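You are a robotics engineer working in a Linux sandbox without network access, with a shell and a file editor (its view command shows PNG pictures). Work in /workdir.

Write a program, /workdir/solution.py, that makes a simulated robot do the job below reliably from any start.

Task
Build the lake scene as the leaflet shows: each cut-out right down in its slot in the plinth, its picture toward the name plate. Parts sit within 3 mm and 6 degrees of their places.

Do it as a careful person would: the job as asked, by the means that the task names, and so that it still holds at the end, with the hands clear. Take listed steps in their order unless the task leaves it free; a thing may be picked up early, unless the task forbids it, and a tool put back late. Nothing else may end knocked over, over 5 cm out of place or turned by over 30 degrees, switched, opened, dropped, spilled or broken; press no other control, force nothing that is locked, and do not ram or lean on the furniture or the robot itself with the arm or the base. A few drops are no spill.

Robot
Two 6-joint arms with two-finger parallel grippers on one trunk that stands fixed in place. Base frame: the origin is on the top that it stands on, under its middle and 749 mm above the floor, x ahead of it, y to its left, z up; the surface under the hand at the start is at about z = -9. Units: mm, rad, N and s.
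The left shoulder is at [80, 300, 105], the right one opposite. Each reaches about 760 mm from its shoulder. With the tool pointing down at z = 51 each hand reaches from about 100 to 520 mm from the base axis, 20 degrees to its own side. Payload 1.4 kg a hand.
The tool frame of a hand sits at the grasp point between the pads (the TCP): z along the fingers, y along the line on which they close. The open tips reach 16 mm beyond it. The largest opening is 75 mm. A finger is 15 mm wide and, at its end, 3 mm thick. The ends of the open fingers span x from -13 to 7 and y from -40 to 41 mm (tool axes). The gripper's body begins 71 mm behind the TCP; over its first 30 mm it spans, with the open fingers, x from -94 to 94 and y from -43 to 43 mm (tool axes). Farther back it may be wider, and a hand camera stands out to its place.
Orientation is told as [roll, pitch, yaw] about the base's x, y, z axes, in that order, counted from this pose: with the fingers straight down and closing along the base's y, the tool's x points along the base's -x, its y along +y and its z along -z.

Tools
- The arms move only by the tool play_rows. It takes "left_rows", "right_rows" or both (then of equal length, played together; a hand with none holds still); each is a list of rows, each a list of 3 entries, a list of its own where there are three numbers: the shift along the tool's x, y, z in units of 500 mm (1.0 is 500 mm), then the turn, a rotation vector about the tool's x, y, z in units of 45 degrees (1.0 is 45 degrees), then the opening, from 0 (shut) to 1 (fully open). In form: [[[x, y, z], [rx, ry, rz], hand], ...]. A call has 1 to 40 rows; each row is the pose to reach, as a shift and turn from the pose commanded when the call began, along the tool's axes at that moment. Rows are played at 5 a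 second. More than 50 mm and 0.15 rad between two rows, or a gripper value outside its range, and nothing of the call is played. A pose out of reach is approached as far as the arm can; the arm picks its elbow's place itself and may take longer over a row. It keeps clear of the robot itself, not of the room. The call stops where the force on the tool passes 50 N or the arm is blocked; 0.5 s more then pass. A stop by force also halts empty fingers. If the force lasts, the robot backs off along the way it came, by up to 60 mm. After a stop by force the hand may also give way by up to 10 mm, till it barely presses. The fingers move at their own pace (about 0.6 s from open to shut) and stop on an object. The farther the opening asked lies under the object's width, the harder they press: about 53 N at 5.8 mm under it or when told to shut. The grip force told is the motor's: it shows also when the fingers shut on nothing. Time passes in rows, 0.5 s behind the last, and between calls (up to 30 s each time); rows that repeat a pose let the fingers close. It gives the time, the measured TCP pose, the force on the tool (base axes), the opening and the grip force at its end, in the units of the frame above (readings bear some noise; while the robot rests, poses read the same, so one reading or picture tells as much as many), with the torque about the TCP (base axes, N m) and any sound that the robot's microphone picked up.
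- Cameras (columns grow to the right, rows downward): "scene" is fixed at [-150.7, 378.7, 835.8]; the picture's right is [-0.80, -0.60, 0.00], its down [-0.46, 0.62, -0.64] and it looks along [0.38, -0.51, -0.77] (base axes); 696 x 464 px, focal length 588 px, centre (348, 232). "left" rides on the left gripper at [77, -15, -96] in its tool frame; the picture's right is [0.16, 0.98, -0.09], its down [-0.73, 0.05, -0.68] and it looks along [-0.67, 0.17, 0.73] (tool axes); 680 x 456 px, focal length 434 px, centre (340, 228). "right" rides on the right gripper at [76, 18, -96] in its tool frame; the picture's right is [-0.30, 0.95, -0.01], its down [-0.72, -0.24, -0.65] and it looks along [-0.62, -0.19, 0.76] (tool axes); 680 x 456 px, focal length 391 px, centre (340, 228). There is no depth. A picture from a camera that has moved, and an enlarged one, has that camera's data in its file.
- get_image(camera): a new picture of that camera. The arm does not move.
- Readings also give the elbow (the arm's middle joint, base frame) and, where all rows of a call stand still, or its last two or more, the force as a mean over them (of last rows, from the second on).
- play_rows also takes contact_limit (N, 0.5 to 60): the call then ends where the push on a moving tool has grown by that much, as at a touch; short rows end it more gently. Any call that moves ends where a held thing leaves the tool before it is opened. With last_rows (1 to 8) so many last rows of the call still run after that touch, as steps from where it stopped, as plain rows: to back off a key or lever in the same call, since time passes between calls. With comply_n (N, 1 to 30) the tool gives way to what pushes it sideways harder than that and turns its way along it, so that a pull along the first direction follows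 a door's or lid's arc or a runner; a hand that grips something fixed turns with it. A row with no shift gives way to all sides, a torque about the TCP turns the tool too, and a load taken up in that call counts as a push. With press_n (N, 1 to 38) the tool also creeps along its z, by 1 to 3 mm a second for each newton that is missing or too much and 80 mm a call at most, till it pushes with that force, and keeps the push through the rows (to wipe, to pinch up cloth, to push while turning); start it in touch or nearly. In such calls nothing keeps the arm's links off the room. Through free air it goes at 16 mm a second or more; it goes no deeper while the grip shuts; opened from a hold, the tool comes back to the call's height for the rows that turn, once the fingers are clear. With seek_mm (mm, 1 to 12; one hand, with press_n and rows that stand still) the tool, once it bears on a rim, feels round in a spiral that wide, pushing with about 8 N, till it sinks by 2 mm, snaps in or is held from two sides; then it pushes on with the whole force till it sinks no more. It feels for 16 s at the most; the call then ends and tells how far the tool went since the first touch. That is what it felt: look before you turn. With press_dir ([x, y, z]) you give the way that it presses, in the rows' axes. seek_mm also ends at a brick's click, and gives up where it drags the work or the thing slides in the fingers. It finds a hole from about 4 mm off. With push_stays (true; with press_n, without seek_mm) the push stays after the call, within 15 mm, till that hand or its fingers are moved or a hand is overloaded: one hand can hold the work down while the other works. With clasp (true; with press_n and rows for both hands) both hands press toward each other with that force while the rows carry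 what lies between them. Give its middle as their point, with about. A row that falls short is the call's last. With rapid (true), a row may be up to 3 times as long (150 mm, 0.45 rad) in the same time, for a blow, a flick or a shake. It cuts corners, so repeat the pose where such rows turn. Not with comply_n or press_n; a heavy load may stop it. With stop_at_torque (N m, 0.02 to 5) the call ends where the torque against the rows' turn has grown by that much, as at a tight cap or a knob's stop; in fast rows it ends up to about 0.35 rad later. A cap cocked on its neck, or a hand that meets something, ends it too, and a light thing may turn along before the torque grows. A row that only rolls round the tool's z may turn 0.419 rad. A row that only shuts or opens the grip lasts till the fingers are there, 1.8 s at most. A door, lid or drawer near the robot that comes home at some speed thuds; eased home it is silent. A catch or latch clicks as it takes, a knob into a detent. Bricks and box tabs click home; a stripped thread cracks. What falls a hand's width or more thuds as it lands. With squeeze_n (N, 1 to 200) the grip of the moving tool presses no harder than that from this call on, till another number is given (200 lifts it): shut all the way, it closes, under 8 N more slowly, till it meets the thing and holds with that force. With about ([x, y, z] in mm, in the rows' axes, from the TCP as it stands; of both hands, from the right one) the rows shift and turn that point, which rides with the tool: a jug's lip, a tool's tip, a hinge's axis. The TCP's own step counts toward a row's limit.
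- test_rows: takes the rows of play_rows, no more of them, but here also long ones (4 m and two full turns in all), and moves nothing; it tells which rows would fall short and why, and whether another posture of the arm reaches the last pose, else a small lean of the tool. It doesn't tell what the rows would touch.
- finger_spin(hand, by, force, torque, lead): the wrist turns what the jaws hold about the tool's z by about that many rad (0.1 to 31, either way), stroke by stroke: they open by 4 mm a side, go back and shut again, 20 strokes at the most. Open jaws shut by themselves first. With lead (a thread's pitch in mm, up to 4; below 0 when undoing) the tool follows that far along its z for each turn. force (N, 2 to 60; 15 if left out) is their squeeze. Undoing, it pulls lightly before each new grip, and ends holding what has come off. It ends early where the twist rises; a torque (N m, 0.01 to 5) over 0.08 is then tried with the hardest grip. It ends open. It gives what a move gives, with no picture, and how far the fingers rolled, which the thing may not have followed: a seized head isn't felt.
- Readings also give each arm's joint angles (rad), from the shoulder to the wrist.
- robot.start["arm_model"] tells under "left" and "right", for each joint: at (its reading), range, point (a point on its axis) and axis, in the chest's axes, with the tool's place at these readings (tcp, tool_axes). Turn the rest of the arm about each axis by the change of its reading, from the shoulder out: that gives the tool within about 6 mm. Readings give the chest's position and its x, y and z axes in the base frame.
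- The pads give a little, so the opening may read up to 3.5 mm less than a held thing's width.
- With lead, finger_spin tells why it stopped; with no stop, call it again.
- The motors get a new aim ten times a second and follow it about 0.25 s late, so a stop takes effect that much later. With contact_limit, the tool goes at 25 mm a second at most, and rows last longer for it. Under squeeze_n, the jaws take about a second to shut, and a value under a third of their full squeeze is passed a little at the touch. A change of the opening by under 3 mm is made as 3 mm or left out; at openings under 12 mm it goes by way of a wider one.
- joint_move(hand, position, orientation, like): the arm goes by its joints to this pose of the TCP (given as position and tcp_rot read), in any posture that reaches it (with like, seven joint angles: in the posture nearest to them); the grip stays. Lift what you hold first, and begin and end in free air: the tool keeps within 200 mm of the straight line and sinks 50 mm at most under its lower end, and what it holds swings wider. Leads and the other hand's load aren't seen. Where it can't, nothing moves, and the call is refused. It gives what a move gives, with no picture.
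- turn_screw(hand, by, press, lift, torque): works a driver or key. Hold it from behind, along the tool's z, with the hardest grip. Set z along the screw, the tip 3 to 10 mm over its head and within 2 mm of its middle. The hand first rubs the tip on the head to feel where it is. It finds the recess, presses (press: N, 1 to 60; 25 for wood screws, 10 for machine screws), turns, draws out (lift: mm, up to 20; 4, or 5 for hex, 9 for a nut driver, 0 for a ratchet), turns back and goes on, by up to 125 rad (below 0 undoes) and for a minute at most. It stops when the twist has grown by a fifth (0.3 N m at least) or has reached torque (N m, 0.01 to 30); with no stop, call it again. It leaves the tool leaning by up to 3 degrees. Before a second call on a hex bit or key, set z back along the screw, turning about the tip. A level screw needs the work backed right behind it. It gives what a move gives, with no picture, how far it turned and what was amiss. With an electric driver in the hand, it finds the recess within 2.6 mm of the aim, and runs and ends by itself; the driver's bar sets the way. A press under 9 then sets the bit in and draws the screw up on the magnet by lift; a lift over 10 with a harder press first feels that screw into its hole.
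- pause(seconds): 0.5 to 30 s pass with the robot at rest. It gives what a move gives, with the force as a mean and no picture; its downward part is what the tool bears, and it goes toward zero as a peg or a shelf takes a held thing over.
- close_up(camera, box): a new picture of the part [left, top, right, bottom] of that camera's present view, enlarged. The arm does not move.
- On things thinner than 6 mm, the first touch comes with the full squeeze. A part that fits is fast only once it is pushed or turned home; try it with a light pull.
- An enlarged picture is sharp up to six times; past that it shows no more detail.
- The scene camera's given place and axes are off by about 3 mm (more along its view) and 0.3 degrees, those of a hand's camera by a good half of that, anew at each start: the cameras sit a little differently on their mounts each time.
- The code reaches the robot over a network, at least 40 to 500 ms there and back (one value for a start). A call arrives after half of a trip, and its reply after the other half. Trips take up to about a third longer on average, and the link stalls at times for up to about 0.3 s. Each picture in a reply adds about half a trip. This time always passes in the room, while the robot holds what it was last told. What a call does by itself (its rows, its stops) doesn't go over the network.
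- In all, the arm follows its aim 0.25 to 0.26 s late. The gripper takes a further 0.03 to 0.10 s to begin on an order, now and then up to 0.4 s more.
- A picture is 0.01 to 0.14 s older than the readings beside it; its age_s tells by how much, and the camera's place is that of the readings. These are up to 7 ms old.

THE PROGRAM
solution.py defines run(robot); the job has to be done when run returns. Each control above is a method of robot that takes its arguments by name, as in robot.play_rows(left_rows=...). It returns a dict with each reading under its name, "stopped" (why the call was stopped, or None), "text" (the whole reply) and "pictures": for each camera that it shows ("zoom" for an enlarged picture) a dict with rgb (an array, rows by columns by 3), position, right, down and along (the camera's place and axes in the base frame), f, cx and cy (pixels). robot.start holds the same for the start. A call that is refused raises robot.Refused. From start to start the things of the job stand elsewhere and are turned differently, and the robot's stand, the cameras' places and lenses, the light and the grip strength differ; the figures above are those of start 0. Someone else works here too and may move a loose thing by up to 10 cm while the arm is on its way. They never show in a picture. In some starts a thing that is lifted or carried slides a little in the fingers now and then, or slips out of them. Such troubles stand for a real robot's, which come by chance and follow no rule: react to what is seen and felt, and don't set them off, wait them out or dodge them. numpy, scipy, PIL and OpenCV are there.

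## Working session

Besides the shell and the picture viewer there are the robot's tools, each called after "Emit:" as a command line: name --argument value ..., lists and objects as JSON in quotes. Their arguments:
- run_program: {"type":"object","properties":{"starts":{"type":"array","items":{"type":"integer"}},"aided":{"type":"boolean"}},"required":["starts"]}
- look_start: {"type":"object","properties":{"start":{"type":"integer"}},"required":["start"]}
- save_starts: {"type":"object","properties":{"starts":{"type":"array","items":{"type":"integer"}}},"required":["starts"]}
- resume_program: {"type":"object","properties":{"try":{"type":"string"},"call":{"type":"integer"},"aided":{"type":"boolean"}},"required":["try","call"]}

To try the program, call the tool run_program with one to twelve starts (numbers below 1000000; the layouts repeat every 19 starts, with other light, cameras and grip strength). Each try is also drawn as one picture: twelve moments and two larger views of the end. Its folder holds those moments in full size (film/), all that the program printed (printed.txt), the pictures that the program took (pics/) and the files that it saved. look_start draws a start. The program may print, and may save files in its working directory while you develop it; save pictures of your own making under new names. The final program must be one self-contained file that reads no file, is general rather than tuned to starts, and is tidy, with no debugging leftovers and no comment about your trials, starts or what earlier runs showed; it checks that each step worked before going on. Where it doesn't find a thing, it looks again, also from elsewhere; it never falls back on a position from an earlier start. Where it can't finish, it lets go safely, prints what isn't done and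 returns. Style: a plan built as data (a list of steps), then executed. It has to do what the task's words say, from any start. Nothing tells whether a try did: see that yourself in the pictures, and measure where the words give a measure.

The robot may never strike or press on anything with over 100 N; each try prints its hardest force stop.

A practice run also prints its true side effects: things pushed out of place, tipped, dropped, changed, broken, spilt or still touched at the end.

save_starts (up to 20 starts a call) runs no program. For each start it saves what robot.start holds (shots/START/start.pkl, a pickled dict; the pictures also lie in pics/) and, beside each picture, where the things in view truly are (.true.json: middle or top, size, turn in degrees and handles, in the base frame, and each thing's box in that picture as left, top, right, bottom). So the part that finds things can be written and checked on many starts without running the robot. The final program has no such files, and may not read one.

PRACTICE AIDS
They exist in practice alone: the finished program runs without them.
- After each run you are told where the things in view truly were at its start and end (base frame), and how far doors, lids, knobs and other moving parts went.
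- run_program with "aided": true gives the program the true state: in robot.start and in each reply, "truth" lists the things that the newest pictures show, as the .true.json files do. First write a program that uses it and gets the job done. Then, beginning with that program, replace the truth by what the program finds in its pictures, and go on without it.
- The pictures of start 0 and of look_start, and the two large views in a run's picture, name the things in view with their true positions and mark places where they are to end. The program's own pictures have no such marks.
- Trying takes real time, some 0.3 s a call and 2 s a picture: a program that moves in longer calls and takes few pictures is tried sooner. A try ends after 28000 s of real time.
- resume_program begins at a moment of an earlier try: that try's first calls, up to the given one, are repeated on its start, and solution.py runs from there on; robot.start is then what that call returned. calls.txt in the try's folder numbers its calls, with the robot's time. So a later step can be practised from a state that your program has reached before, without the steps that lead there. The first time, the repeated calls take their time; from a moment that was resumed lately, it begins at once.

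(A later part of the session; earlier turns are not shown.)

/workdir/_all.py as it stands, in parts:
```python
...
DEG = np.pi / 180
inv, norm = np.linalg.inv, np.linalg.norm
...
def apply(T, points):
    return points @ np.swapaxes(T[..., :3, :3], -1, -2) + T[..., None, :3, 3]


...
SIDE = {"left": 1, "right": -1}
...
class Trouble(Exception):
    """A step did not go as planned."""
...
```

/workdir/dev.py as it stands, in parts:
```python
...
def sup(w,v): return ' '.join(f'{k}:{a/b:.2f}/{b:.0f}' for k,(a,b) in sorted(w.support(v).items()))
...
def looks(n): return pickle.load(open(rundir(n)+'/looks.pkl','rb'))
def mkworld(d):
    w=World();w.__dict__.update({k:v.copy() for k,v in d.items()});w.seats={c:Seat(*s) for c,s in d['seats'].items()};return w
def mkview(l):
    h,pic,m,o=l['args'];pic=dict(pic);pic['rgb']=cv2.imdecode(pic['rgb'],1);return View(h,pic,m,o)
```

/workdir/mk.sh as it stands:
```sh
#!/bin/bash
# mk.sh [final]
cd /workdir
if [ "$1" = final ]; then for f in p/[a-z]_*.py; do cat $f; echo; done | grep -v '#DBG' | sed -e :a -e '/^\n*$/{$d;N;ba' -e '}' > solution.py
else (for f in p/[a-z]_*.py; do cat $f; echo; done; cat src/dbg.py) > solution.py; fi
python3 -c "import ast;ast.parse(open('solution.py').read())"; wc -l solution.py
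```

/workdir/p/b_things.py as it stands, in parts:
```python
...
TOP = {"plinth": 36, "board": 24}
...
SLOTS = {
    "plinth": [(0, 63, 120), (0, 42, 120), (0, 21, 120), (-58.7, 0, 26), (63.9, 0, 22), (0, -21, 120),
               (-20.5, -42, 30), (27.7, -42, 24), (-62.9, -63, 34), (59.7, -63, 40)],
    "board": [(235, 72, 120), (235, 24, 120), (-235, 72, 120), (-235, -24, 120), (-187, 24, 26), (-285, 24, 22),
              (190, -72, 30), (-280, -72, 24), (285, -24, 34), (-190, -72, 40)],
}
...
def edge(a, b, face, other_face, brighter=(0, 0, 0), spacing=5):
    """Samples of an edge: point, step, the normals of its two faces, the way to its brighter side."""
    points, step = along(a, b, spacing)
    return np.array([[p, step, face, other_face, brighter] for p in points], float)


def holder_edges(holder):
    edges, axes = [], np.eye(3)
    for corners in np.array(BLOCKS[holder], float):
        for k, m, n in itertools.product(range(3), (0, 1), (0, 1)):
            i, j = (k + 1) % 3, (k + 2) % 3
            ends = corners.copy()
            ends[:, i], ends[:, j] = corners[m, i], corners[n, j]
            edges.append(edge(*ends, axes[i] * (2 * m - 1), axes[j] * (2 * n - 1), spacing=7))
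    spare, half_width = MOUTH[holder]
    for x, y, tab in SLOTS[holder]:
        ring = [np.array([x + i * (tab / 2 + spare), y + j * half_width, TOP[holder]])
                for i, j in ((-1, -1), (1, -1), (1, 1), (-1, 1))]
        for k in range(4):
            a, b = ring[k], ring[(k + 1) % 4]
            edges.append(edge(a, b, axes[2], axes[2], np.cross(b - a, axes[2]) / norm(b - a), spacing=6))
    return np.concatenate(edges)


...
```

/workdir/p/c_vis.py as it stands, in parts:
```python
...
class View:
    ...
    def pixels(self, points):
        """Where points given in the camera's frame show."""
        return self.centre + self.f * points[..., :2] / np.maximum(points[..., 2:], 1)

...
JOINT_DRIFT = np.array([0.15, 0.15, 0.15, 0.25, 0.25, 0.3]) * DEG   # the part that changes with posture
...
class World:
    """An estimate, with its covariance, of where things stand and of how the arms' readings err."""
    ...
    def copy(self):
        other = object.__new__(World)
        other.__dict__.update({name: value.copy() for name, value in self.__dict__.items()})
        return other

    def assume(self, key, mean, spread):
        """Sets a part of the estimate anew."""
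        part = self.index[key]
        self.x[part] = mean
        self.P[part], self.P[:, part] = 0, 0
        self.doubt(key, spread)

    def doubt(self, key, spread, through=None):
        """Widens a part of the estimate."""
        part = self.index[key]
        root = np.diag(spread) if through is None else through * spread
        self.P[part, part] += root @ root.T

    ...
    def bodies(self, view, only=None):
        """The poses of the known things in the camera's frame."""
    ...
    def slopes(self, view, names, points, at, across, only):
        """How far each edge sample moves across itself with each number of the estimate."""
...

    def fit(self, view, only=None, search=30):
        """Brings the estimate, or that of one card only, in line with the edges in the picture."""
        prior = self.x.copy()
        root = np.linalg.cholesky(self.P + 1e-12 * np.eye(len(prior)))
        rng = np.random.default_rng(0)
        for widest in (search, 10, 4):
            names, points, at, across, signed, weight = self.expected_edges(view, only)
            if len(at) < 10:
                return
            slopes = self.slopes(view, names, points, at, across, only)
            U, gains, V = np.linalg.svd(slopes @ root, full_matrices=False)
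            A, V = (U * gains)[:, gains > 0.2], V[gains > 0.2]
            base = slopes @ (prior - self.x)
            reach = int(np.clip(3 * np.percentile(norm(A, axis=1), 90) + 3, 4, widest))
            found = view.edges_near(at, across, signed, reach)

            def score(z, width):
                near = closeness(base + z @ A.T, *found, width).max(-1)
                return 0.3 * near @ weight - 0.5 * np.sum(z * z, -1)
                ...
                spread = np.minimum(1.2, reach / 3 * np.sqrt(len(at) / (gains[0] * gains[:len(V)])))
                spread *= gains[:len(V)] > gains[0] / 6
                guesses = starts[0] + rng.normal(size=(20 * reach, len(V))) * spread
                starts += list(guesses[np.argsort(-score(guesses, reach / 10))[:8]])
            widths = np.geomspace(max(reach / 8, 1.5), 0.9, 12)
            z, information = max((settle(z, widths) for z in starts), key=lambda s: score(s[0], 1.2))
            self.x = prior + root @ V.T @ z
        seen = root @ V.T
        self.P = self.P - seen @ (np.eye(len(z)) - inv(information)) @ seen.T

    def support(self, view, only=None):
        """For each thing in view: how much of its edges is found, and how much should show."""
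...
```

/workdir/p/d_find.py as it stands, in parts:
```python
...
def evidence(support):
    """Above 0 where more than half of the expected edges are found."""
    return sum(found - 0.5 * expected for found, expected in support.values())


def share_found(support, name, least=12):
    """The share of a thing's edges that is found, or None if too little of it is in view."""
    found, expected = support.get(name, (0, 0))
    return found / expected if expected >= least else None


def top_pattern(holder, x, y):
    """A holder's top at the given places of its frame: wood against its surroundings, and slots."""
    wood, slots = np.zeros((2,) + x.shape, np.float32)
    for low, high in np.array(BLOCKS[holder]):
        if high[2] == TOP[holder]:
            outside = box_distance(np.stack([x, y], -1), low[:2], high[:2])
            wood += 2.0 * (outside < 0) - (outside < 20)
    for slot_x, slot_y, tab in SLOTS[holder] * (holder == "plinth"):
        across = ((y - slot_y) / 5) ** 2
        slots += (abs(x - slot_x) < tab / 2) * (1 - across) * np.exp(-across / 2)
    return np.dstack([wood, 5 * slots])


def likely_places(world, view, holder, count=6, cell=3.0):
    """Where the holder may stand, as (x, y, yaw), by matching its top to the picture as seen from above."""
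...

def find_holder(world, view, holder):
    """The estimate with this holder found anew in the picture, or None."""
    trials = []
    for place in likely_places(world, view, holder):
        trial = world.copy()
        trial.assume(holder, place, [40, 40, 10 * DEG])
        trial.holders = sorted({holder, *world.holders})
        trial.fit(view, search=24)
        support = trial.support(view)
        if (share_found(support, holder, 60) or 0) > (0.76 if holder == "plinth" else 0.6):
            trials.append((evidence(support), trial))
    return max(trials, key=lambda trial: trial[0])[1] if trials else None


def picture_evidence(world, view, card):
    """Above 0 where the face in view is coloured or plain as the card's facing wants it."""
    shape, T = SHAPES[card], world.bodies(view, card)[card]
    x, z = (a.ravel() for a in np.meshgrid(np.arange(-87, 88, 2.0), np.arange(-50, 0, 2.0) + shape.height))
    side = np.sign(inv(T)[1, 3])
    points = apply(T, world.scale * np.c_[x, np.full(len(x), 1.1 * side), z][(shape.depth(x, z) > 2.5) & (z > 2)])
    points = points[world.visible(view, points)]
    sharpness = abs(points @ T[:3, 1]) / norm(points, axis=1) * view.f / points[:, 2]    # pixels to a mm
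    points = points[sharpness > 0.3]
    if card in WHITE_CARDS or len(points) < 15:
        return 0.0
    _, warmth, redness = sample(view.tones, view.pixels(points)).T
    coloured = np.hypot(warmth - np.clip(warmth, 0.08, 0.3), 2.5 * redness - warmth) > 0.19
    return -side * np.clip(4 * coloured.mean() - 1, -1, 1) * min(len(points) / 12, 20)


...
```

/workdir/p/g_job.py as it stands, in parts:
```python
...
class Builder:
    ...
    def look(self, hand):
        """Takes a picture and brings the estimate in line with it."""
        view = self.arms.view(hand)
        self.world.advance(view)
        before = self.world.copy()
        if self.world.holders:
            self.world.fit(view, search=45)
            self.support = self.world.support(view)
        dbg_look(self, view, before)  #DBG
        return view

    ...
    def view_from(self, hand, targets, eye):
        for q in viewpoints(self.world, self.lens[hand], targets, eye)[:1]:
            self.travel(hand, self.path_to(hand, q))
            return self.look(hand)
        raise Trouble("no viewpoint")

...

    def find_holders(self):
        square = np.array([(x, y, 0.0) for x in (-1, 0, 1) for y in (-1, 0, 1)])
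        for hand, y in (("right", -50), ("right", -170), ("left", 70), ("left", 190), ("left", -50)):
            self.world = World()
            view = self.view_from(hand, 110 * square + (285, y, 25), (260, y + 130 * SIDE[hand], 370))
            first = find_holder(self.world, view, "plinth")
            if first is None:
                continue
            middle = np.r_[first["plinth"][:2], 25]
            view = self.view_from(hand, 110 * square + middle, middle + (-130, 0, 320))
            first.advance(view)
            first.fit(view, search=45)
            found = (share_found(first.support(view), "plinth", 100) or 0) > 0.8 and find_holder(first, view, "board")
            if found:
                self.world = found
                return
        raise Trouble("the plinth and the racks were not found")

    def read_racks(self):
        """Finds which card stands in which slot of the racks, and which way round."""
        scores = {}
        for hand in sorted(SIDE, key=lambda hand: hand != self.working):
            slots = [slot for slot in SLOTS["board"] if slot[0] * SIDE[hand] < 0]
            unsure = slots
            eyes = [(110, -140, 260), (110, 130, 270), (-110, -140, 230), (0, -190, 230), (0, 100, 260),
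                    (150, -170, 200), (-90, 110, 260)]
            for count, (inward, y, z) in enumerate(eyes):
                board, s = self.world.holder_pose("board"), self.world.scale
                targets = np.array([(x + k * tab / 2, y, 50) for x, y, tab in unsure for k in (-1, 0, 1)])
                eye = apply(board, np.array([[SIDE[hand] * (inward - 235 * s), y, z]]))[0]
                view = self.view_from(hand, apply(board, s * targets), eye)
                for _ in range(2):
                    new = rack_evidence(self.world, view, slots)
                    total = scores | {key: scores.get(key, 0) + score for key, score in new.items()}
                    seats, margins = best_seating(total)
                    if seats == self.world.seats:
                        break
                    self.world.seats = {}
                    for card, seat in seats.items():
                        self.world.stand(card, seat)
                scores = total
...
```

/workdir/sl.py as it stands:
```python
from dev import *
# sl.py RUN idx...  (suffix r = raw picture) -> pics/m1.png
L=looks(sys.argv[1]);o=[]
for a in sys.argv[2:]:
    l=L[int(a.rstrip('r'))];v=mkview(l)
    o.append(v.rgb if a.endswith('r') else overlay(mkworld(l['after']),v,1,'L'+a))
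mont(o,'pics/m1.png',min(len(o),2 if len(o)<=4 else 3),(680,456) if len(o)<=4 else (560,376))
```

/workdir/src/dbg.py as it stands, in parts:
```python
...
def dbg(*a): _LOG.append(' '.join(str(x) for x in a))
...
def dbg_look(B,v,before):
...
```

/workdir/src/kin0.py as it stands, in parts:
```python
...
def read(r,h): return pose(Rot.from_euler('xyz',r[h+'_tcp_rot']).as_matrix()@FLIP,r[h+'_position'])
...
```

Emit:
run_program --starts '[5]' --aided true

```text
start 5: the program ran to its end; ended at 86 s after 32 calls; force stops 0; side effects: none; picture: runs/013_start5/film.png
truly, at the start (base frame, mm): slotted plinth middle [271.0, -109.0, 17.0], turned 171.0 degrees; sky cut-out middle [368.0, -327.0, 72.0], turned -95.0 degrees; mountain cut-out middle [410.0, 140.0, 56.0], turned -95.0 degrees; hill cut-out middle [319.0, -323.0, 39.0], turned -95.0 degrees; maple cut-out middle [359.0, 96.0, 60.0], turned -95.0 degrees; pine cut-out middle [366.0, 193.0, 55.0], turned 85.0 degrees; lake cut-out middle [314.0, 149.0, 26.0], turned 85.0 degrees; boat cut-out middle [228.0, -269.0, 44.0], turned 85.0 degrees; swan cut-out middle [271.0, 199.0, 34.0], turned -95.0 degrees; reed cut-out middle [266.0, -368.0, 34.0], turned 85.0 degrees; tent cut-out middle [262.0, 108.0, 29.0], turned 85.0 degrees; lake scene work board middle [316.0, -87.0, 6.0], turned -95.0 degrees; lake scene leaflet middle [586.0, -81.0, 136.0], turned -100.0 degrees
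truly, at the end (base frame, mm): slotted plinth middle [271.0, -109.0, 17.0], turned 171.0 degrees; sky cut-out middle [368.0, -327.0, 72.0], turned -95.0 degrees; mountain cut-out middle [410.0, 140.0, 56.0], turned -95.0 degrees; hill cut-out middle [319.0, -323.0, 39.0], turned -95.0 degrees; maple cut-out middle [359.0, 96.0, 60.0], turned -95.0 degrees; pine cut-out middle [366.0, 193.0, 55.0], turned 85.0 degrees; lake cut-out middle [314.0, 149.0, 26.0], turned 85.0 degrees; boat cut-out middle [228.0, -269.0, 44.0], turned 85.0 degrees; swan cut-out middle [271.0, 199.0, 34.0], turned -95.0 degrees; reed cut-out middle [266.0, -368.0, 34.0], turned 85.0 degrees; tent cut-out middle [262.0, 108.0, 29.0], turned 85.0 degrees; lake scene leaflet middle [586.0, -81.0, 136.0], turned -100.0 degrees; lake scene work board middle [316.0, -87.0, 6.0], turned -95.0 degrees; label feeder middle [95.0, -760.0, 32.0], turned -95.0 degrees
 "solution.py", line 1111, in run
    getattr(builder, step)(*arguments)
    ~~~~~~~~~~~~~~~~~~~~~~^^^^^^^^^^^^
  File "solution.py", line 1035, in read_racks
    raise Trouble("the cut-outs in the racks could not be told apart")
<run_path>.Trouble: the cut-outs in the racks could not be told apart
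```

```bash
cd /workdir && grep -E '^ L|margins' runs/013_start5/log.txt | cut -c1-190; python3 sl.py 13 4 5 6 7
```

```text
 L0 c7  dP [0. 0. 0.] dB [0. 0. 0.]
 L1 c10  dP [0. 0. 0.] dB [0. 0. 0.]
 L2 c12 boar:0.62/127 plin:0.90/293 dP [ 0.3 -0.1  0.2] dB [0.1 0.4 0.1]
margins {'hill': 55, 'sky': 40, 'reed': 28, 'boat': 28}
 L3 c14 boar:0.67/142 boat:0.92/44 hill:0.90/87 reed:0.65/48 sky:0.89/57 dP [0.2 0.7 0.7] dB [0.3 1.4 0.7]
margins {'hill': 110, 'sky': 80, 'boat': 64, 'reed': 44}
 L4 c17 boar:0.19/148 plin:0.49/177 sky:0.06/18 dP [ 4.5 -4.9 -0.4] dB [ 4.5 -5.2 -0.3]
margins {'hill': 110, 'sky': 80, 'boat': 64, 'reed': 44, 'tent': 5, 'lake': 2, 'maple': 1, 'swan': -10, 'pine': -15, 'mountain': -25}
 L5 c19 boar:0.67/238 lake:0.47/74 mapl:0.71/71 moun:0.19/101 pine:0.49/52 swan:0.18/39 dP [-0.7  1.7  1.2] dB [-1.3  2.6  1.3]
margins {'hill': 110, 'sky': 80, 'boat': 64, 'reed': 44, 'maple': 36, 'mountain': 18, 'tent': 4, 'pine': -12, 'lake': -16, 'swan': -22}
 L6 c22 boar:0.48/292 hill:0.32/15 lake:0.38/86 mapl:0.15/8 moun:0.13/59 pine:0.10/71 plin:0.52/227 sky:0.16/10 swan:0.13/51 tent:0.14/26 dP [ 0.1 -1.2 -0.2] dB [ 1.  -0.9 -0.5]
margins {'hill': 110, 'sky': 80, 'boat': 64, 'reed': 44, 'maple': 33, 'mountain': 16, 'tent': 11, 'lake': -6, 'swan': -40, 'pine': -44}
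 L7 c24 boar:0.60/273 lake:0.70/81 mapl:0.23/70 moun:0.09/88 pine:0.11/84 plin:0.55/243 swan:0.04/50 tent:0.05/26 dP [ 0.2 -1.3 -0. ] dB [ 0.6 -2.1 -0.1]
margins {'hill': 110, 'sky': 80, 'boat': 64, 'reed': 44, 'maple': 38, 'lake': 30, 'tent': 16, 'mountain': -1, 'swan': -59, 'pine': -64}
 L8 c27 boar:0.70/156 lake:0.91/71 mapl:0.86/29 moun:0.95/70 pine:0.77/58 swan:0.13/47 dP [ 1.1  1.8 -0.3] dB [ 1.4  1.3 -0.4]
margins {'hill': 110, 'sky': 80, 'lake': 79, 'boat': 64, 'maple': 61, 'mountain': 51, 'reed': 44, 'tent': 16, 'swan': -48, 'pine': -61}
 L9 c29 boar:0.68/223 lake:0.34/54 moun:0.52/9 pine:0.19/60 plin:0.24/104 swan:0.10/38 tent:0.14/32 dP [-0.5 -0.5 -0.3] dB [-1.6 -0.2 -0. ]
margins {'hill': 110, 'sky': 80, 'lake': 91, 'boat': 64, 'maple': 61, 'mountain': 57, 'reed': 44, 'tent': 21, 'swan': -61, 'pine': -68}
 L10 c32 boar:0.24/145 lake:0.07/59 moun:0.02/46 pine:0.09/67 swan:0.08/46 dP [-0.2  0.1 -0.1] dB [-0.4  0.1 -0. ]
margins {'hill': 110, 'sky': 80, 'lake': 86, 'boat': 64, 'maple': 61, 'mountain': 56, 'reed': 44, 'tent': 22, 'swan': -80, 'pine': -99}
```

View /workdir/pics/m1.png

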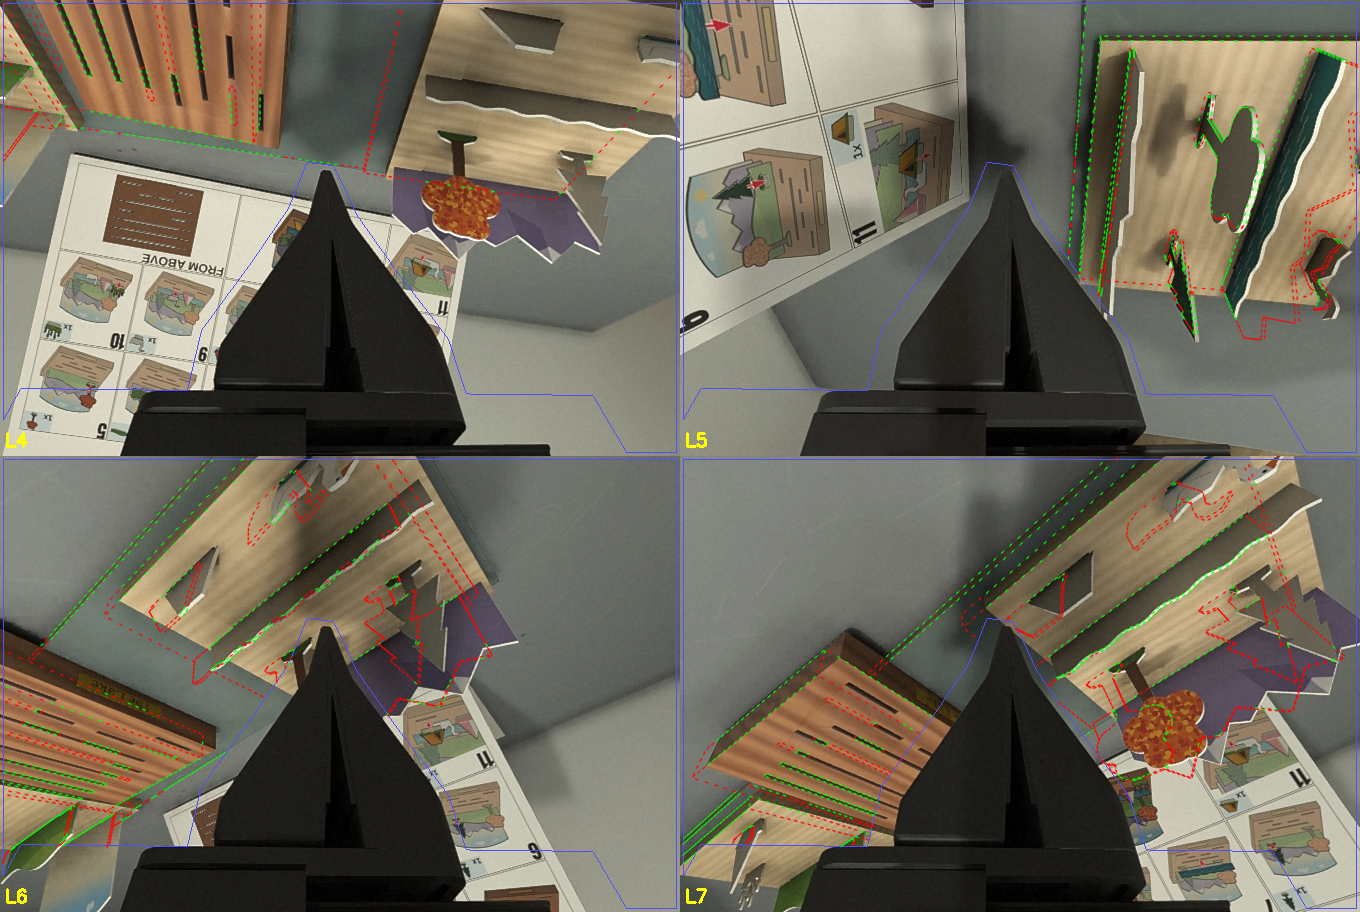

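```bash
cd /workdir && python3 sl.py 13 2 3
```

```text
(no output)
```

View /workdir/pics/m1.png

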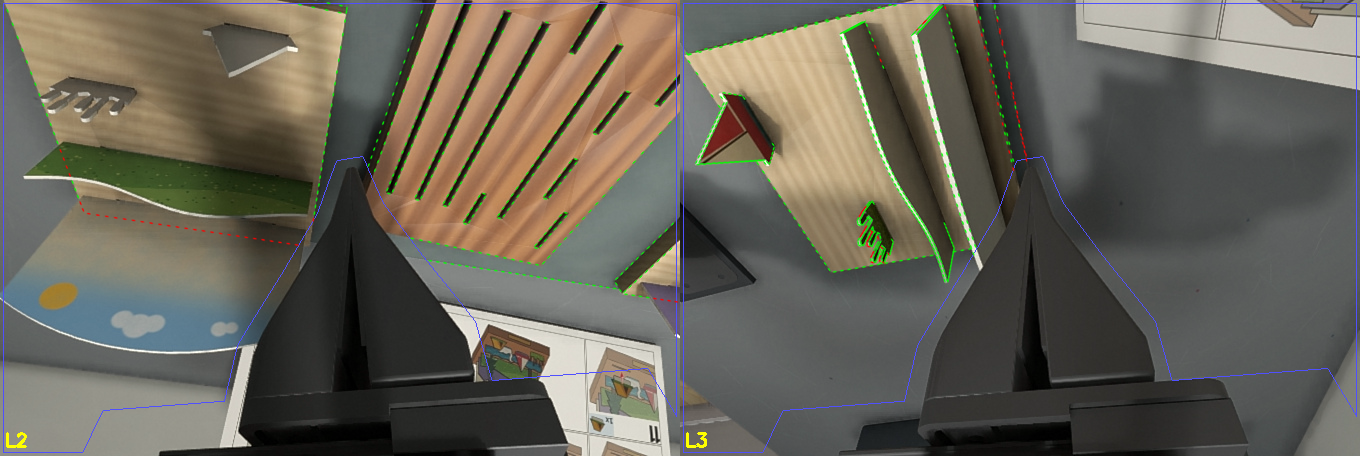

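```bash
cd /workdir && python3 - <<'EOF'
s=open('p/b_things.py').read()
s=s.replace("edges.append(edge(*ends, axes[i] * (2 * m - 1), axes[j] * (2 * n - 1), spacing=7))",
"edges.append(edge(*ends, axes[i] * (2 * m - 1), axes[j] * (2 * n - 1), spacing=spacing))")
s=s.replace("""        for k, m, n in itertools""","""        spacing = 7 if corners[1, 2] == TOP[holder] else 18    # the dark board shows less well than wood
        for k, m, n in itertools""")
open('p/b_things.py','w').write(s)
s=open('p/c_vis.py').read()
s=s.replace('''    def fit(self, view, only=None, search=30):''','''    def explain(self, view, holder, place):
        """The likeliest estimate by which the holder looks as if it stood at this place."""
        corners = np.repeat(list(itertools.product((-70, 70), (-70, 70), [TOP[holder]])), 2, axis=0)
        across = np.tile(np.eye(2), (4, 1))
        there = self.copy()
        there[holder][:] = place
        at, wanted = (view.pixels(apply(w.bodies(view, holder)[holder], self.scale * corners)) for w in (self, there))
        H = self.slopes(view, np.full(8, holder), corners, at, across, None)
        gap = np.sum((wanted - at) * across, 1)
        return self.x + self.P @ H.T @ np.linalg.solve(H @ self.P @ H.T + 50 * np.eye(8), gap)

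    def fit(self, view, only=None, search=30, guess=None):''')
s=s.replace('''        rng = np.random.default_rng(0)
        for widest''','''        rng = np.random.default_rng(0)
        if guess is not None:
            self.x = guess
        for widest''')
s=s.replace('''            if len(at) < 10:
                return
''','''            if len(at) < 10:
                self.x = prior
                return 0.0
''')
s=s.replace('''inv(information)) @ seen.T
''','''inv(information)) @ seen.T
        return z @ z
''')
s=s.replace('''in line with the edges in the picture."""''','''in line with the edges in the picture.

        Gives the square of how many standard deviations it had to move for that."""''')
open('p/c_vis.py','w').write(s)
s=open('p/d_find.py').read()
a=s.index('def find_holder');b=s.index('def picture_evidence')
s=s[:a]+'''class Reading:
    """An estimate fitted to a picture, and how well the picture bears it out."""

    def __init__(self, world, view, handicap=0, **options):
        self.world = world.copy()
        surprise = self.world.fit(view, **options)
        self.support = self.world.support(view)
        self.score = evidence(self.support) - 0.5 * surprise - handicap

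    def share(self, name, least=30):
        """The share of a thing's edges that is found (a holder's with its cards'); None if too few are in view."""
        parts = [name] + [card for card, seat in self.world.seats.items() if seat.holder == name]
        found, expected = sum(self.support.get(part, np.zeros(2)) for part in parts)
        return found / expected if expected >= least else None

    def doubtful(self, limit):
        return [name for name in self.world.holders if self.share(name) is not None and self.share(name) < limit]


def best_of(readings):
    return max(readings, key=lambda reading: reading.score)


def find_holder(world, view, holder):
    """The best reading of the picture if nothing is known of where this holder stands."""
    trial, readings = world.copy(), []
    trial.holders = sorted({holder, *world.holders})
    for place in likely_places(world, view, holder):
        trial.assume(holder, place, [40, 40, 10 * DEG])
        readings.append(Reading(trial, view, handicap=15, search=24))
    return best_of(readings)


def interpret(world, view):
    """The best reading of the picture: all is as expected, or the arm is off, or something has been moved."""
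    best = Reading(world, view, search=45)
    if best.doubtful(0.72):
        jolted = world.copy()
        jolted.doubt((view.hand, "drift"), 2 * JOINT_DRIFT)
        for holder in world.holders:
            jolted.doubt(holder, [5, 5, 2 * DEG])
        best = best_of([best, Reading(jolted, view, handicap=8, search=45)])
    for holder in best.doubtful(0.62):
        for x, y, yaw in likely_places(world, view, holder):
            astray = (yaw - world[holder][2] + np.pi) % (2 * np.pi) - np.pi
            if abs(astray) < 12 * DEG and norm(world[holder][:2] - (x, y)) < 70:
                guess = world.explain(view, holder, (x, y, world[holder][2] + astray))
                best = best_of([best, Reading(world, view, search=24, guess=guess)])
    for holder in best.doubtful(0.62):
        best = best_of([best, find_holder(world, view, holder)])
    return best


'''+s[b:]
a=s.index('def share_found');b=s.index('def top_pattern');s=s[:a]+s[b:]
open('p/d_find.py','w').write(s)
s=open('p/g_job.py').read()
s=s.replace('''            self.world.fit(view, search=45)
            self.support = self.world.support(view)
        dbg_look(self, view, before)  #DBG
''','''            self.reading = interpret(self.world, view)
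            self.lost = self.reading.doubtful(0.5)
            self.support = self.reading.support  #DBG
            self.world = self.reading.world  #DBG
        dbg_look(self, view, before)  #DBG
        if self.world.holders:  #DBG
            self.world = before  #DBG
            if self.lost: dbg('LOST', self.lost)  #DBG
            if not self.lost:
                self.world = self.reading.world
''').replace("        before = self.world.copy()\n","        before = self.world.copy()  #DBG\n")
a=s.index('    def find_holders');b=s.index('    def read_racks')
s=s[:a]+'''    def view_from_above(self, hand, middle, aside):
        square = np.array([(x, y, 0.0) for x in (-110, 0, 110) for y in (-110, 0, 110)])
        return self.view_from(hand, square + np.r_[middle, 25], np.r_[np.add(middle, aside), 355])

    def find_holders(self):
        for hand, y in (("right", -50), ("right", -170), ("left", 70), ("left", 190), ("left", -50)):
            self.world = World()
            view = self.view_from_above(hand, (285, y), (-25, 130 * SIDE[hand]))
            first = find_holder(self.world, view, "plinth")
            if (first.share("plinth", 60) or 0) < 0.7:
                continue
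            self.world = first.world
            view = self.view_from_above(hand, self.world["plinth"][:2], (-130, 0))
            if (self.reading.share("plinth", 100) or 0) < 0.8:
                continue
            both = find_holder(self.world, view, "board")
            if (both.share("board", 60) or 0) > 0.6:
                self.world = both.world
                return
        raise Trouble("the plinth and the racks were not found")

    def get_bearings(self, hand):
        """Shows the plinth to an arm whose errors are not known yet."""
        for aside in ((-25, 130 * SIDE[hand]), (-130, 0), (-110, 110 * SIDE[hand])):
            before = self.world.copy()
            self.view_from_above(hand, self.world["plinth"][:2], aside)
            if not self.lost and (self.reading.share("plinth", 80) or 0) > 0.78:
                return
            self.world = before
        raise Trouble("the %s hand's camera does not find the plinth" % hand)

'''+s[b:]
s=s.replace('''            slots = [slot for slot in SLOTS["board"] if''','''            if hand not in self.world.last_q:
                self.get_bearings(hand)
            slots = [slot for slot in SLOTS["board"] if''')
s=s.replace('''                for _ in range(2):
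                    new =''','''                if self.lost:
                    continue
                for _ in range(2):
                    new =''')
open('p/g_job.py','w').write(s)
EOF
./mk.sh; python3 - <<'EOF'
from dev import *
L=looks(13);l=L[4];v=mkview(l);w=mkworld(l['before']);t=time.time();r=interpret(w,v);print(sup(r.world,v),r.score,time.time()-t)
EOF
```

```text
1216 solution.py
board:0.71/135 hill:0.75/15 plinth:0.92/185 sky:0.69/31 108.28294581081506 1.5403785705566406
```

Emit:
run_program --starts '[5]' --aided true

```text
start 5: the program ran to its end; ended at 183 s after 151 calls; force stops 0; side effects: scene peaks is still touched; picture: runs/014_start5/film.png
truly, at the start (base frame, mm): slotted plinth middle [271.0, -109.0, 17.0], turned 171.0 degrees; sky cut-out middle [368.0, -327.0, 72.0], turned -95.0 degrees; mountain cut-out middle [410.0, 140.0, 56.0], turned -95.0 degrees; hill cut-out middle [319.0, -323.0, 39.0], turned -95.0 degrees; maple cut-out middle [359.0, 96.0, 60.0], turned -95.0 degrees; pine cut-out middle [366.0, 193.0, 55.0], turned 85.0 degrees; lake cut-out middle [314.0, 149.0, 26.0], turned 85.0 degrees; boat cut-out middle [228.0, -269.0, 44.0], turned 85.0 degrees; swan cut-out middle [271.0, 199.0, 34.0], turned -95.0 degrees; reed cut-out middle [266.0, -368.0, 34.0], turned 85.0 degrees; tent cut-out middle [262.0, 108.0, 29.0], turned 85.0 degrees; lake scene work board middle [316.0, -87.0, 6.0], turned -95.0 degrees; lake scene leaflet middle [586.0, -81.0, 136.0], turned -100.0 degrees
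truly, at the end (base frame, mm): slotted plinth middle [282.0, -110.0, 17.0], turned 172.0 degrees; sky cut-out middle [273.0, -172.0, 84.0], turned 172.0 degrees; mountain cut-out middle [276.0, -151.0, 80.0], turned 172.0 degrees; hill cut-out middle [319.0, -323.0, 39.0], turned -95.0 degrees; maple cut-out middle [359.0, 96.0, 60.0], turned -95.0 degrees; pine cut-out middle [367.0, 193.0, 55.0], turned 85.0 degrees; lake cut-out middle [314.0, 149.0, 26.0], turned 85.0 degrees; boat cut-out middle [228.0, -269.0, 44.0], turned 85.0 degrees; swan cut-out middle [271.0, 199.0, 34.0], turned -95.0 degrees; reed cut-out middle [267.0, -368.0, 34.0], turned 85.0 degrees; tent cut-out middle [262.0, 108.0, 29.0], turned 85.0 degrees; lake scene work board middle [317.0, -87.0, 6.0], turned -95.0 degrees; lake scene leaflet middle [586.0, -81.0, 136.0], turned -100.0 degrees
le "solution.py", line 1177, in put
    self.place(card, route[0].hand, route[0].target)
    ~~~~~~~~~~^^^^^^^^^^^^^^^^^^^^^^^^^^^^^^^^^^^^^^
  File "solution.py", line 1160, in place
    raise Trouble("the %s does not enter its slot" % card)
<run_path>.Trouble: the mountain does not enter its slot
```

```bash
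cd /workdir && cat > lg.sh <<'EOF'
#!/bin/bash
# lg.sh RUN_START from-pattern nlines
f=$(ls -d /workdir/runs/$(printf %03d ${1%_*})_start${1#*_})/log.txt
grep -m1 -A${3:-40} -E -- "$2" $f | sed -E "s/ +/ /g; s/\[ /[/g; s/ \]/]/g; s/\{'contact_limit': ([0-9]+)\}/CL\1/; s/-0\.([] ])/0\1/g; s/\.([] ])/\1/g; s/(^|[^0-9])0\./\1./g; s/ dB \[[-.0-9 ]{1,11}\]//" | cut -c1-${4:-200}
EOF
chmod +x lg.sh; ./lg.sh 14_5 '== pick sky' 62
```

```text
== pick sky right Seat(holder='board', x=235, y=72, facing=1)
 c23 l n18 t63 lag [1.4 2.7 -1.2 -.1 .3 -.6] F [1.1 -1.6 -2.9] w .0 
 c24 r n11 t66 lag [1.5 -2.5 .8 .3 -.4 .3] F [-3 .6 -3.4] w 18.1 
 c25 r n11 t69 lag [-.6 -.9 .9 0 .2 -.2] F [.4 -.9 1.1] w 18.1 
 L7 c26 boar:.85/151 hill:.82/48 lake:.79/19 mapl:.85/27 pine:.72/17 plin:.95/253 sky:.73/48 swan:.78/15 tent:.62/13 dP [.1 -.2 0]
 c27 r n7 t71 lag [.3 .6 .6 .1 -.2 .2] F [.6 -.8 1.1] w 18.1 
 L8 c28 boar:.80/96 boat:.64/36 hill:.88/44 plin:.96/296 sky:.53/48 dP [-.1 -.1 0]
 c29 r n6 t73 lag [.4 .8 .6 -.4 -.1 -.3] F [4.1 -.1 1.8] w 18.1 CL25 
 L9 c30 boar:.81/88 boat:.76/34 hill:.89/50 plin:.97/272 sky:.48/49 dP [-.1 0 0]
 c31 r n1 t74 lag [.4 -.2 1.3 -.2 0 .1] F [3 -.9 2.4] w 18.1 
 c32 r n1 t75 lag [-1 -.5 0 0 0 .1] F [-1 -1 -1.1] w 18.1 
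 c33 r n1 t76 lag [-.3 -.1 -.4 -.2 0 -.3] F [-.5 0 -2.2] w 18.1 
 c34 r n3 t78 lag [0 .1 -.7 0 0 0] F [-1.3 .2 .1] w .9 
 L10 c35 boar:.90/91 boat:.71/40 hill:.88/50 plin:.96/310 sky:.37/26 swan:.74/8 tent:.72/12 dP [0 -.1 0]
 c36 r n7 t80 lag [0 -.2 .9 0 .1 0] F [-2.9 .4 -2.9] w .9 
 L11 c37 boar:.89/99 boat:.64/37 hill:.86/44 plin:.94/317 sky:.79/40 swan:.80/13 tent:.67/12 | grip [1 -.4 .3 -.2 -.5 -.1] dP [-.1 -.1 0]
== place sky right Seat(holder='plinth', x=0, y=63, facing=1)
 c38 r n18 t85 lag [.2 .5 .5 0 -.2 -.2] F [0 -1.1 1.1] w .9 
 L12 c39 boar:.83/142 hill:.84/86 plin:.94/27 sky:.96/40 | grip [1.5 -.4 .7 -.2 -.8 -.1] dP [0 .2 .1]
 c40 r n6 t87 lag [-.1 -1.3 .8 .2 .1 .1] F [-3 -1.8 -2.4] w .9 
 L13 c41 boar:.91/166 boat:.92/32 hill:.76/70 plin:.89/126 reed:.70/55 sky:.91/39 | grip [2 -.5 1.1 -.3 -1.1 -.1] at [-.1 1.1 24.6 .1 -.3 -.1] dP [-.1 -.1 0]
 c42 r n2 t88 lag [.2 -.2 -1.1 .2 .4 .1] F [1.8 1.1 1] w .9 
 c43 r n1 t89 lag [-.2 .7 -.3 -.2 -.1 .2] F [.9 -.5 1.2] w .9 
 c44 r n1 t90 lag [0 .8 -.3 -.2 -.1 .1] F [1.1 1 .9] w .9 
 c45 r n1 t91 lag [.2 -.3 .5 0 0 -.2] F [-.9 -.2 -.2] w .9 
 c46 r n1 t92 lag [-.4 -.4 .7 .1 0 -.1] F [-2 -.9 -2.1] w .9 
 c47 r n1 t93 lag [-.7 -.1 -.2 -.1 0 -.1] F [-.4 -.5 -1.9] w .9 
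 L14 c48 boar:.92/164 boat:.94/34 hill:.80/72 plin:.89/131 reed:.71/58 sky:.94/38 | grip [2.3 -.4 1.5 -.2 -1.2 -.2] at [.1 .1 16.1 .1 -.2 .2] dP [0 0 0]
 c49 r n4 t94 lag [1.7 .9 .2 .2 .1 .1] F [2.7 .7 1.5] w .9 CL20 
 L15 c50 boar:.90/162 boat:.92/38 hill:.80/73 plin:.86/141 reed:.68/60 sky:.93/24 | grip [2.8 -.4 1.8 -.2 -1.4 -.2] at [2 -.5 5.8 .2 -.3 -.3] dP [0 .3 0]
 c51 r n3 t96 lag [-.9 -.5 -2.7 -.5 -.5 .3] F [2.9 .6 15.1] w .9 CL20 
 L16 c52 boar:.90/156 boat:.92/40 hill:.79/75 plin:.86/136 reed:.67/61 sky:.93/26 | grip [4.7 -.2 2.6 -.1 -2.5 -.2] at [.3 -.7 3.1 -.5 -.4 -.1] dP [.1 -.1 0]
 c53 r n3 t98 lag [2 -1.3 3 .6 .3 -.3] F [0 -.1 1.5] w 6.1 
 L17 c54 boar:.91/150 boat:.91/40 hill:.79/75 plin:.87/142 reed:.69/61 sky:.43/24 dP [-.1 .3 0]
 c55 r n4 t99 lag [-2.5 .7 1.4 -.3 -.3 .2] F [-.3 .1 -2.6] w 6.1 
 L18 c56 boar:.90/156 boat:.93/29 hill:.75/70 plin:.79/133 reed:.69/56 sky:.43/32 dP [.1 0 0]
== pick mountain right Seat(holder='board', x=-235, y=72, facing=1)
 c57 r n18 t104 lag [-.1 2.5 -1.5 -.1 .1 .1] F [-5.9 -4.7 -3.2] w 18.1 
 L19 c58 boar:.93/56 lake:.92/29 mapl:.85/29 moun:.92/60 pine:.87/55 swan:.84/26 dP [-.2 0 .1]
 c59 r n4 t106 lag [-.8 -.6 .9 -.1 -.1 .1] F [4 3.2 2] w 18.1 
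 L20 c60 boar:.94/68 lake:.89/39 mapl:.89/42 moun:.73/53 pine:.80/66 swan:.88/46 dP [-.1 0 0]
 c61 r n1 t107 lag [.7 -.5 0 -.2 .2 .1] F [7.4 7.5 3.5] w 18.1 
 c62 r n7 t109 lag [.9 -.7 -.1 .2 .2 0] F [4.4 4.1 2] w 18.1 CL25 
 L21 c63 boar:.94/71 lake:.89/44 mapl:.89/82 moun:.72/55 pine:.85/67 swan:.86/49 dP [0 0 0]
 c64 r n3 t111 lag [.4 -.5 .8 -.3 0 -.2] F [4 3.6 1.1] w 1.1 
 L22 c65 boar:.95/71 lake:.90/43 mapl:.89/82 moun:.81/27 pine:.84/67 swan:.87/49 dP [0 0 0]
 c66 r n7 t114 lag [-2 .3 -1.1 .1 -.3 -.2] F [-3.8 -5.1 -1.9] w 1.1 
 L23 c67 boar:.89/57 lake:.89/39 mapl:.86/46 moun:.80/44 pine:.81/66 swan:.87/47 | grip [1.4 .1 -.3 -.1 -.7 -.2] dP [0 0 0]
== place mountain right Seat(holder='plinth', x=0, y=42, facing=1)
 c68 r n16 t118 lag [1.1 .2 1.5 0 .5 -.1] F [1.9 2.6 2.4] w 1.1 
 L24 c69 boar:.88/95 hill:.85/29 lake:.68/16 mapl:.76/49 moun:.89/44 plin:.84/137 sky:.78/70 | grip [2.2 .1 -.3 -.1 -1 -.2] dP [-.1 -.4 0]
 c70 r n6 t120 lag [-.8 1.1 -1.2 0 0 .1] F [.9 1.6 .8] w 1.1 
 L25 c71 boar:.92/63 boat:.74/51 hill:.79/53 moun:.87/44 plin:.84/123 reed:.75/68 sky:.71/42 | grip [2.3 .1 -.2 -.1 -.9 -.3] at [.3 -1.4 27.1 -.2 0 -.2] dP [.1 .1 -.1]
 c72 r n3 t122 lag [.6 -1.6 -1 -.3 .1 0] F [.1 2.8 1.7] w 1.1 
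 c73 r n1 t122 lag [-.6 -.6 .7 .1 -.1 0] F [-1.9 -1.9 -4] w 1.1 
 c74 r n1 t123 lag [-.1 1.3 0 0 -.1 -.1] F [-.9 -1.4 -1.9] w 1.1 
 c75 r n1 t124 lag [-.3 -.5 0 0 -.1 0] F [.3 2.1 .5] w 1.1 
 c76 r n1 t125 lag [.5 -.3 -.3 -.1 .3 -.1] F [-1.3 -.6 -2.1] w 1.1 
 c77 r n1 t126 lag [.5 .2 .1 .1 -.1 .3] F [0 -3.2 -2] w 1.1 
 L26 c78 boar:.93/69 boat:.76/52 hill:.77/49 moun:.87/44 plin:.84/133 reed:.73/69 sky:.78/40 | grip [2.8 .1 -.3 -.2 -1.2 -.3] at [1.2 .1 14.5 0 -.3 -.5] dP [-.1 .2 0]
 c79 r n1 t127 lag [-.4 -.4 -.2 0 0 0] F [.6 .9 0] w 1.1 
 c80 r n1 t128 lag [-.4 -.3 -.2 0 0 0] F [1.1 1.7 .5] w 1.1 
 c81 r n1 t129 lag [.6 .5 .5 -.2 0 0] F [-.8 -1.6 -2.8] w 1.1 
```

```bash
cd /workdir && ./lg.sh 14_5 'L26' 90 | grep -v ' n1 ' | sed -E 's/(boar|boat|hill|reed):[^ ]* //g' | head -30; python3 sl.py 14 8 13 18 26
```

```text
 L26 c78 moun:.87/44 plin:.84/133 sky:.78/40 | grip [2.8 .1 -.3 -.2 -1.2 -.3] at [1.2 .1 14.5 0 -.3 -.5] dP [-.1 .2 0]
 L27 c85 moun:.87/43 plin:.77/136 sky:.75/39 | grip [2.6 .1 .1 -.2 -.9 -.3] at [.1 -.6 15.1 -.1 .1 .2] dP [.3 -.2 -.1]
 L28 c92 moun:.86/43 plin:.82/134 sky:.78/38 | grip [3.2 .1 -.2 -.3 -1.2 -.4] at [.8 .5 15 .1 -.1 -.3] dP [-.1 -.3 0]
 L29 c94 moun:.87/43 plin:.83/134 sky:.77/38 | grip [3.1 0 0 -.3 -1.1 -.4] at [-.3 .2 15.3 .2 0 .1] dP [.2 -.1 0]
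 c95 r n4 t140 lag [-3 .3 -1.4 -.3 -.6 0] F [-5 .7 8.7] w 1.1 CL20 
 L30 c96 moun:.80/28 plin:.82/139 sky:.74/40 | grip [3.2 .1 .2 -.3 -1 -.4] at [-1.4 -.1 9.3 -.2 .8 0] dP [1 .1 0]
 c97 r n2 t141 lag [2.3 -.9 1.6 -.1 .4 -.1] F [-1.2 .1 -3.6] w 1.1 
 L31 c101 moun:.87/43 plin:.83/135 sky:.77/38 | grip [3.3 0 .2 -.3 -1 -.4] at [1.1 .1 14.4 0 -.5 -.1] dP [.3 -.1 .1]
 L32 c103 moun:.86/44 plin:.81/135 sky:.78/38 | grip [3.5 0 .1 -.3 -1.1 -.4] at [.3 .4 14.8 .2 -.2 -.3] dP [-.1 .1 .1]
 L33 c107 moun:.87/44 plin:.82/135 sky:.77/38 | grip [3.8 0 -.1 -.3 -1.3 -.4] at [.5 .3 14.4 .1 -.3 -.4] dP [-.1 .1 .1]
 L34 c114 moun:.87/44 plin:.82/135 sky:.76/39 | grip [3.7 0 .1 -.3 -1.2 -.4] at [.1 -.3 15.3 .1 .3 .1] dP [.3 -.2 0]
 c115 r n4 t155 lag [-3.1 0 -2.1 -.1 -.5 .1] F [-4.3 1.7 8.7] w 1.1 CL20 
 L35 c116 moun:.81/28 plin:.81/139 sky:.76/40 | grip [3.6 .1 .3 -.3 -1 -.5] at [-1.5 -.2 9.5 -.2 .7 .1] dP [.5 -.2 0]
 c117 r n2 t156 lag [1.6 .1 3.5 0 .3 0] F [-.6 -.5 -1.1] w 1.1 
 L36 c119 moun:.86/44 plin:.81/134 sky:.72/38 | grip [3.8 0 .1 -.3 -1.2 -.4] at [.5 .7 13.9 0 .1 -.2] dP [-.2 .2 .1]
 L37 c126 moun:.86/44 plin:.75/137 sky:.74/41 | grip [3.3 0 .6 -.2 -.8 -.4] at [-.4 -1 15 0 .4 .5] dP [.4 -.2 -.1]
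 L38 c133 moun:.87/44 plin:.83/135 sky:.78/38 | grip [3.2 0 .6 -.2 -.7 -.4] at [.4 -.1 15.5 0 0 -.1] dP [.2 -.1 0]
 c134 r n4 t170 lag [-4.5 .8 -.4 -.2 -1 .1] F [-5.7 1.7 11.5] w 1.1 CL20 
 L39 c135 moun:.81/30 plin:.80/141 sky:.78/39 | grip [3.2 0 .8 -.2 -.5 -.4] at [-.6 -.4 9.6 -.1 1.4 -.1] dP [4.9 -.2 .1]
 c136 r n2 t171 lag [2.9 -.3 1.8 0 .7 -.1] F [-.7 -1.2 -1.7] w 1.1 
 L40 c140 moun:.86/44 plin:.82/135 sky:.75/38 | grip [3.2 0 .8 -.3 -.5 -.4] at [1.5 .2 14.5 .2 -.1 -.2] dP [0 -.1 0]
 L41 c145 moun:.86/44 plin:.80/135 sky:.74/38 | grip [3.7 -.1 .5 -.3 -.9 -.4] at [-.2 .7 15.1 .1 -.1 -.4] dP [-.7 1.1 .4]
 L42 c148 moun:.87/44 plin:.82/135 sky:.76/38 | grip [3.5 0 .6 -.3 -.7 -.4] at [.1 .1 15.1 .1 .1 -.1] dP [-.2 .2 .1]
 c149 r n4 t181 lag [-4.5 -.1 -.6 -.2 -1.1 .2] F [-1.8 .5 6.6] w 1.1 CL20 
 L43 c150 moun:.79/27 plin:.81/141 sky:.79/38 | grip [3.6 0 .7 -.3 -.7 -.5] at [.4 -.3 9.4 -.1 1.1 -.2] dP [4.5 -.8 .2]
 c151 r n2 t183 lag [3.3 -.3 1.5 0 .8 -.2] F [-.8 -2.5 -2.6] w 1.1 
Traceback (most recent call last):
 File "solution.py", line 1213, in run
 try: _run(robot)
 ~~~~^^^^^^^
```

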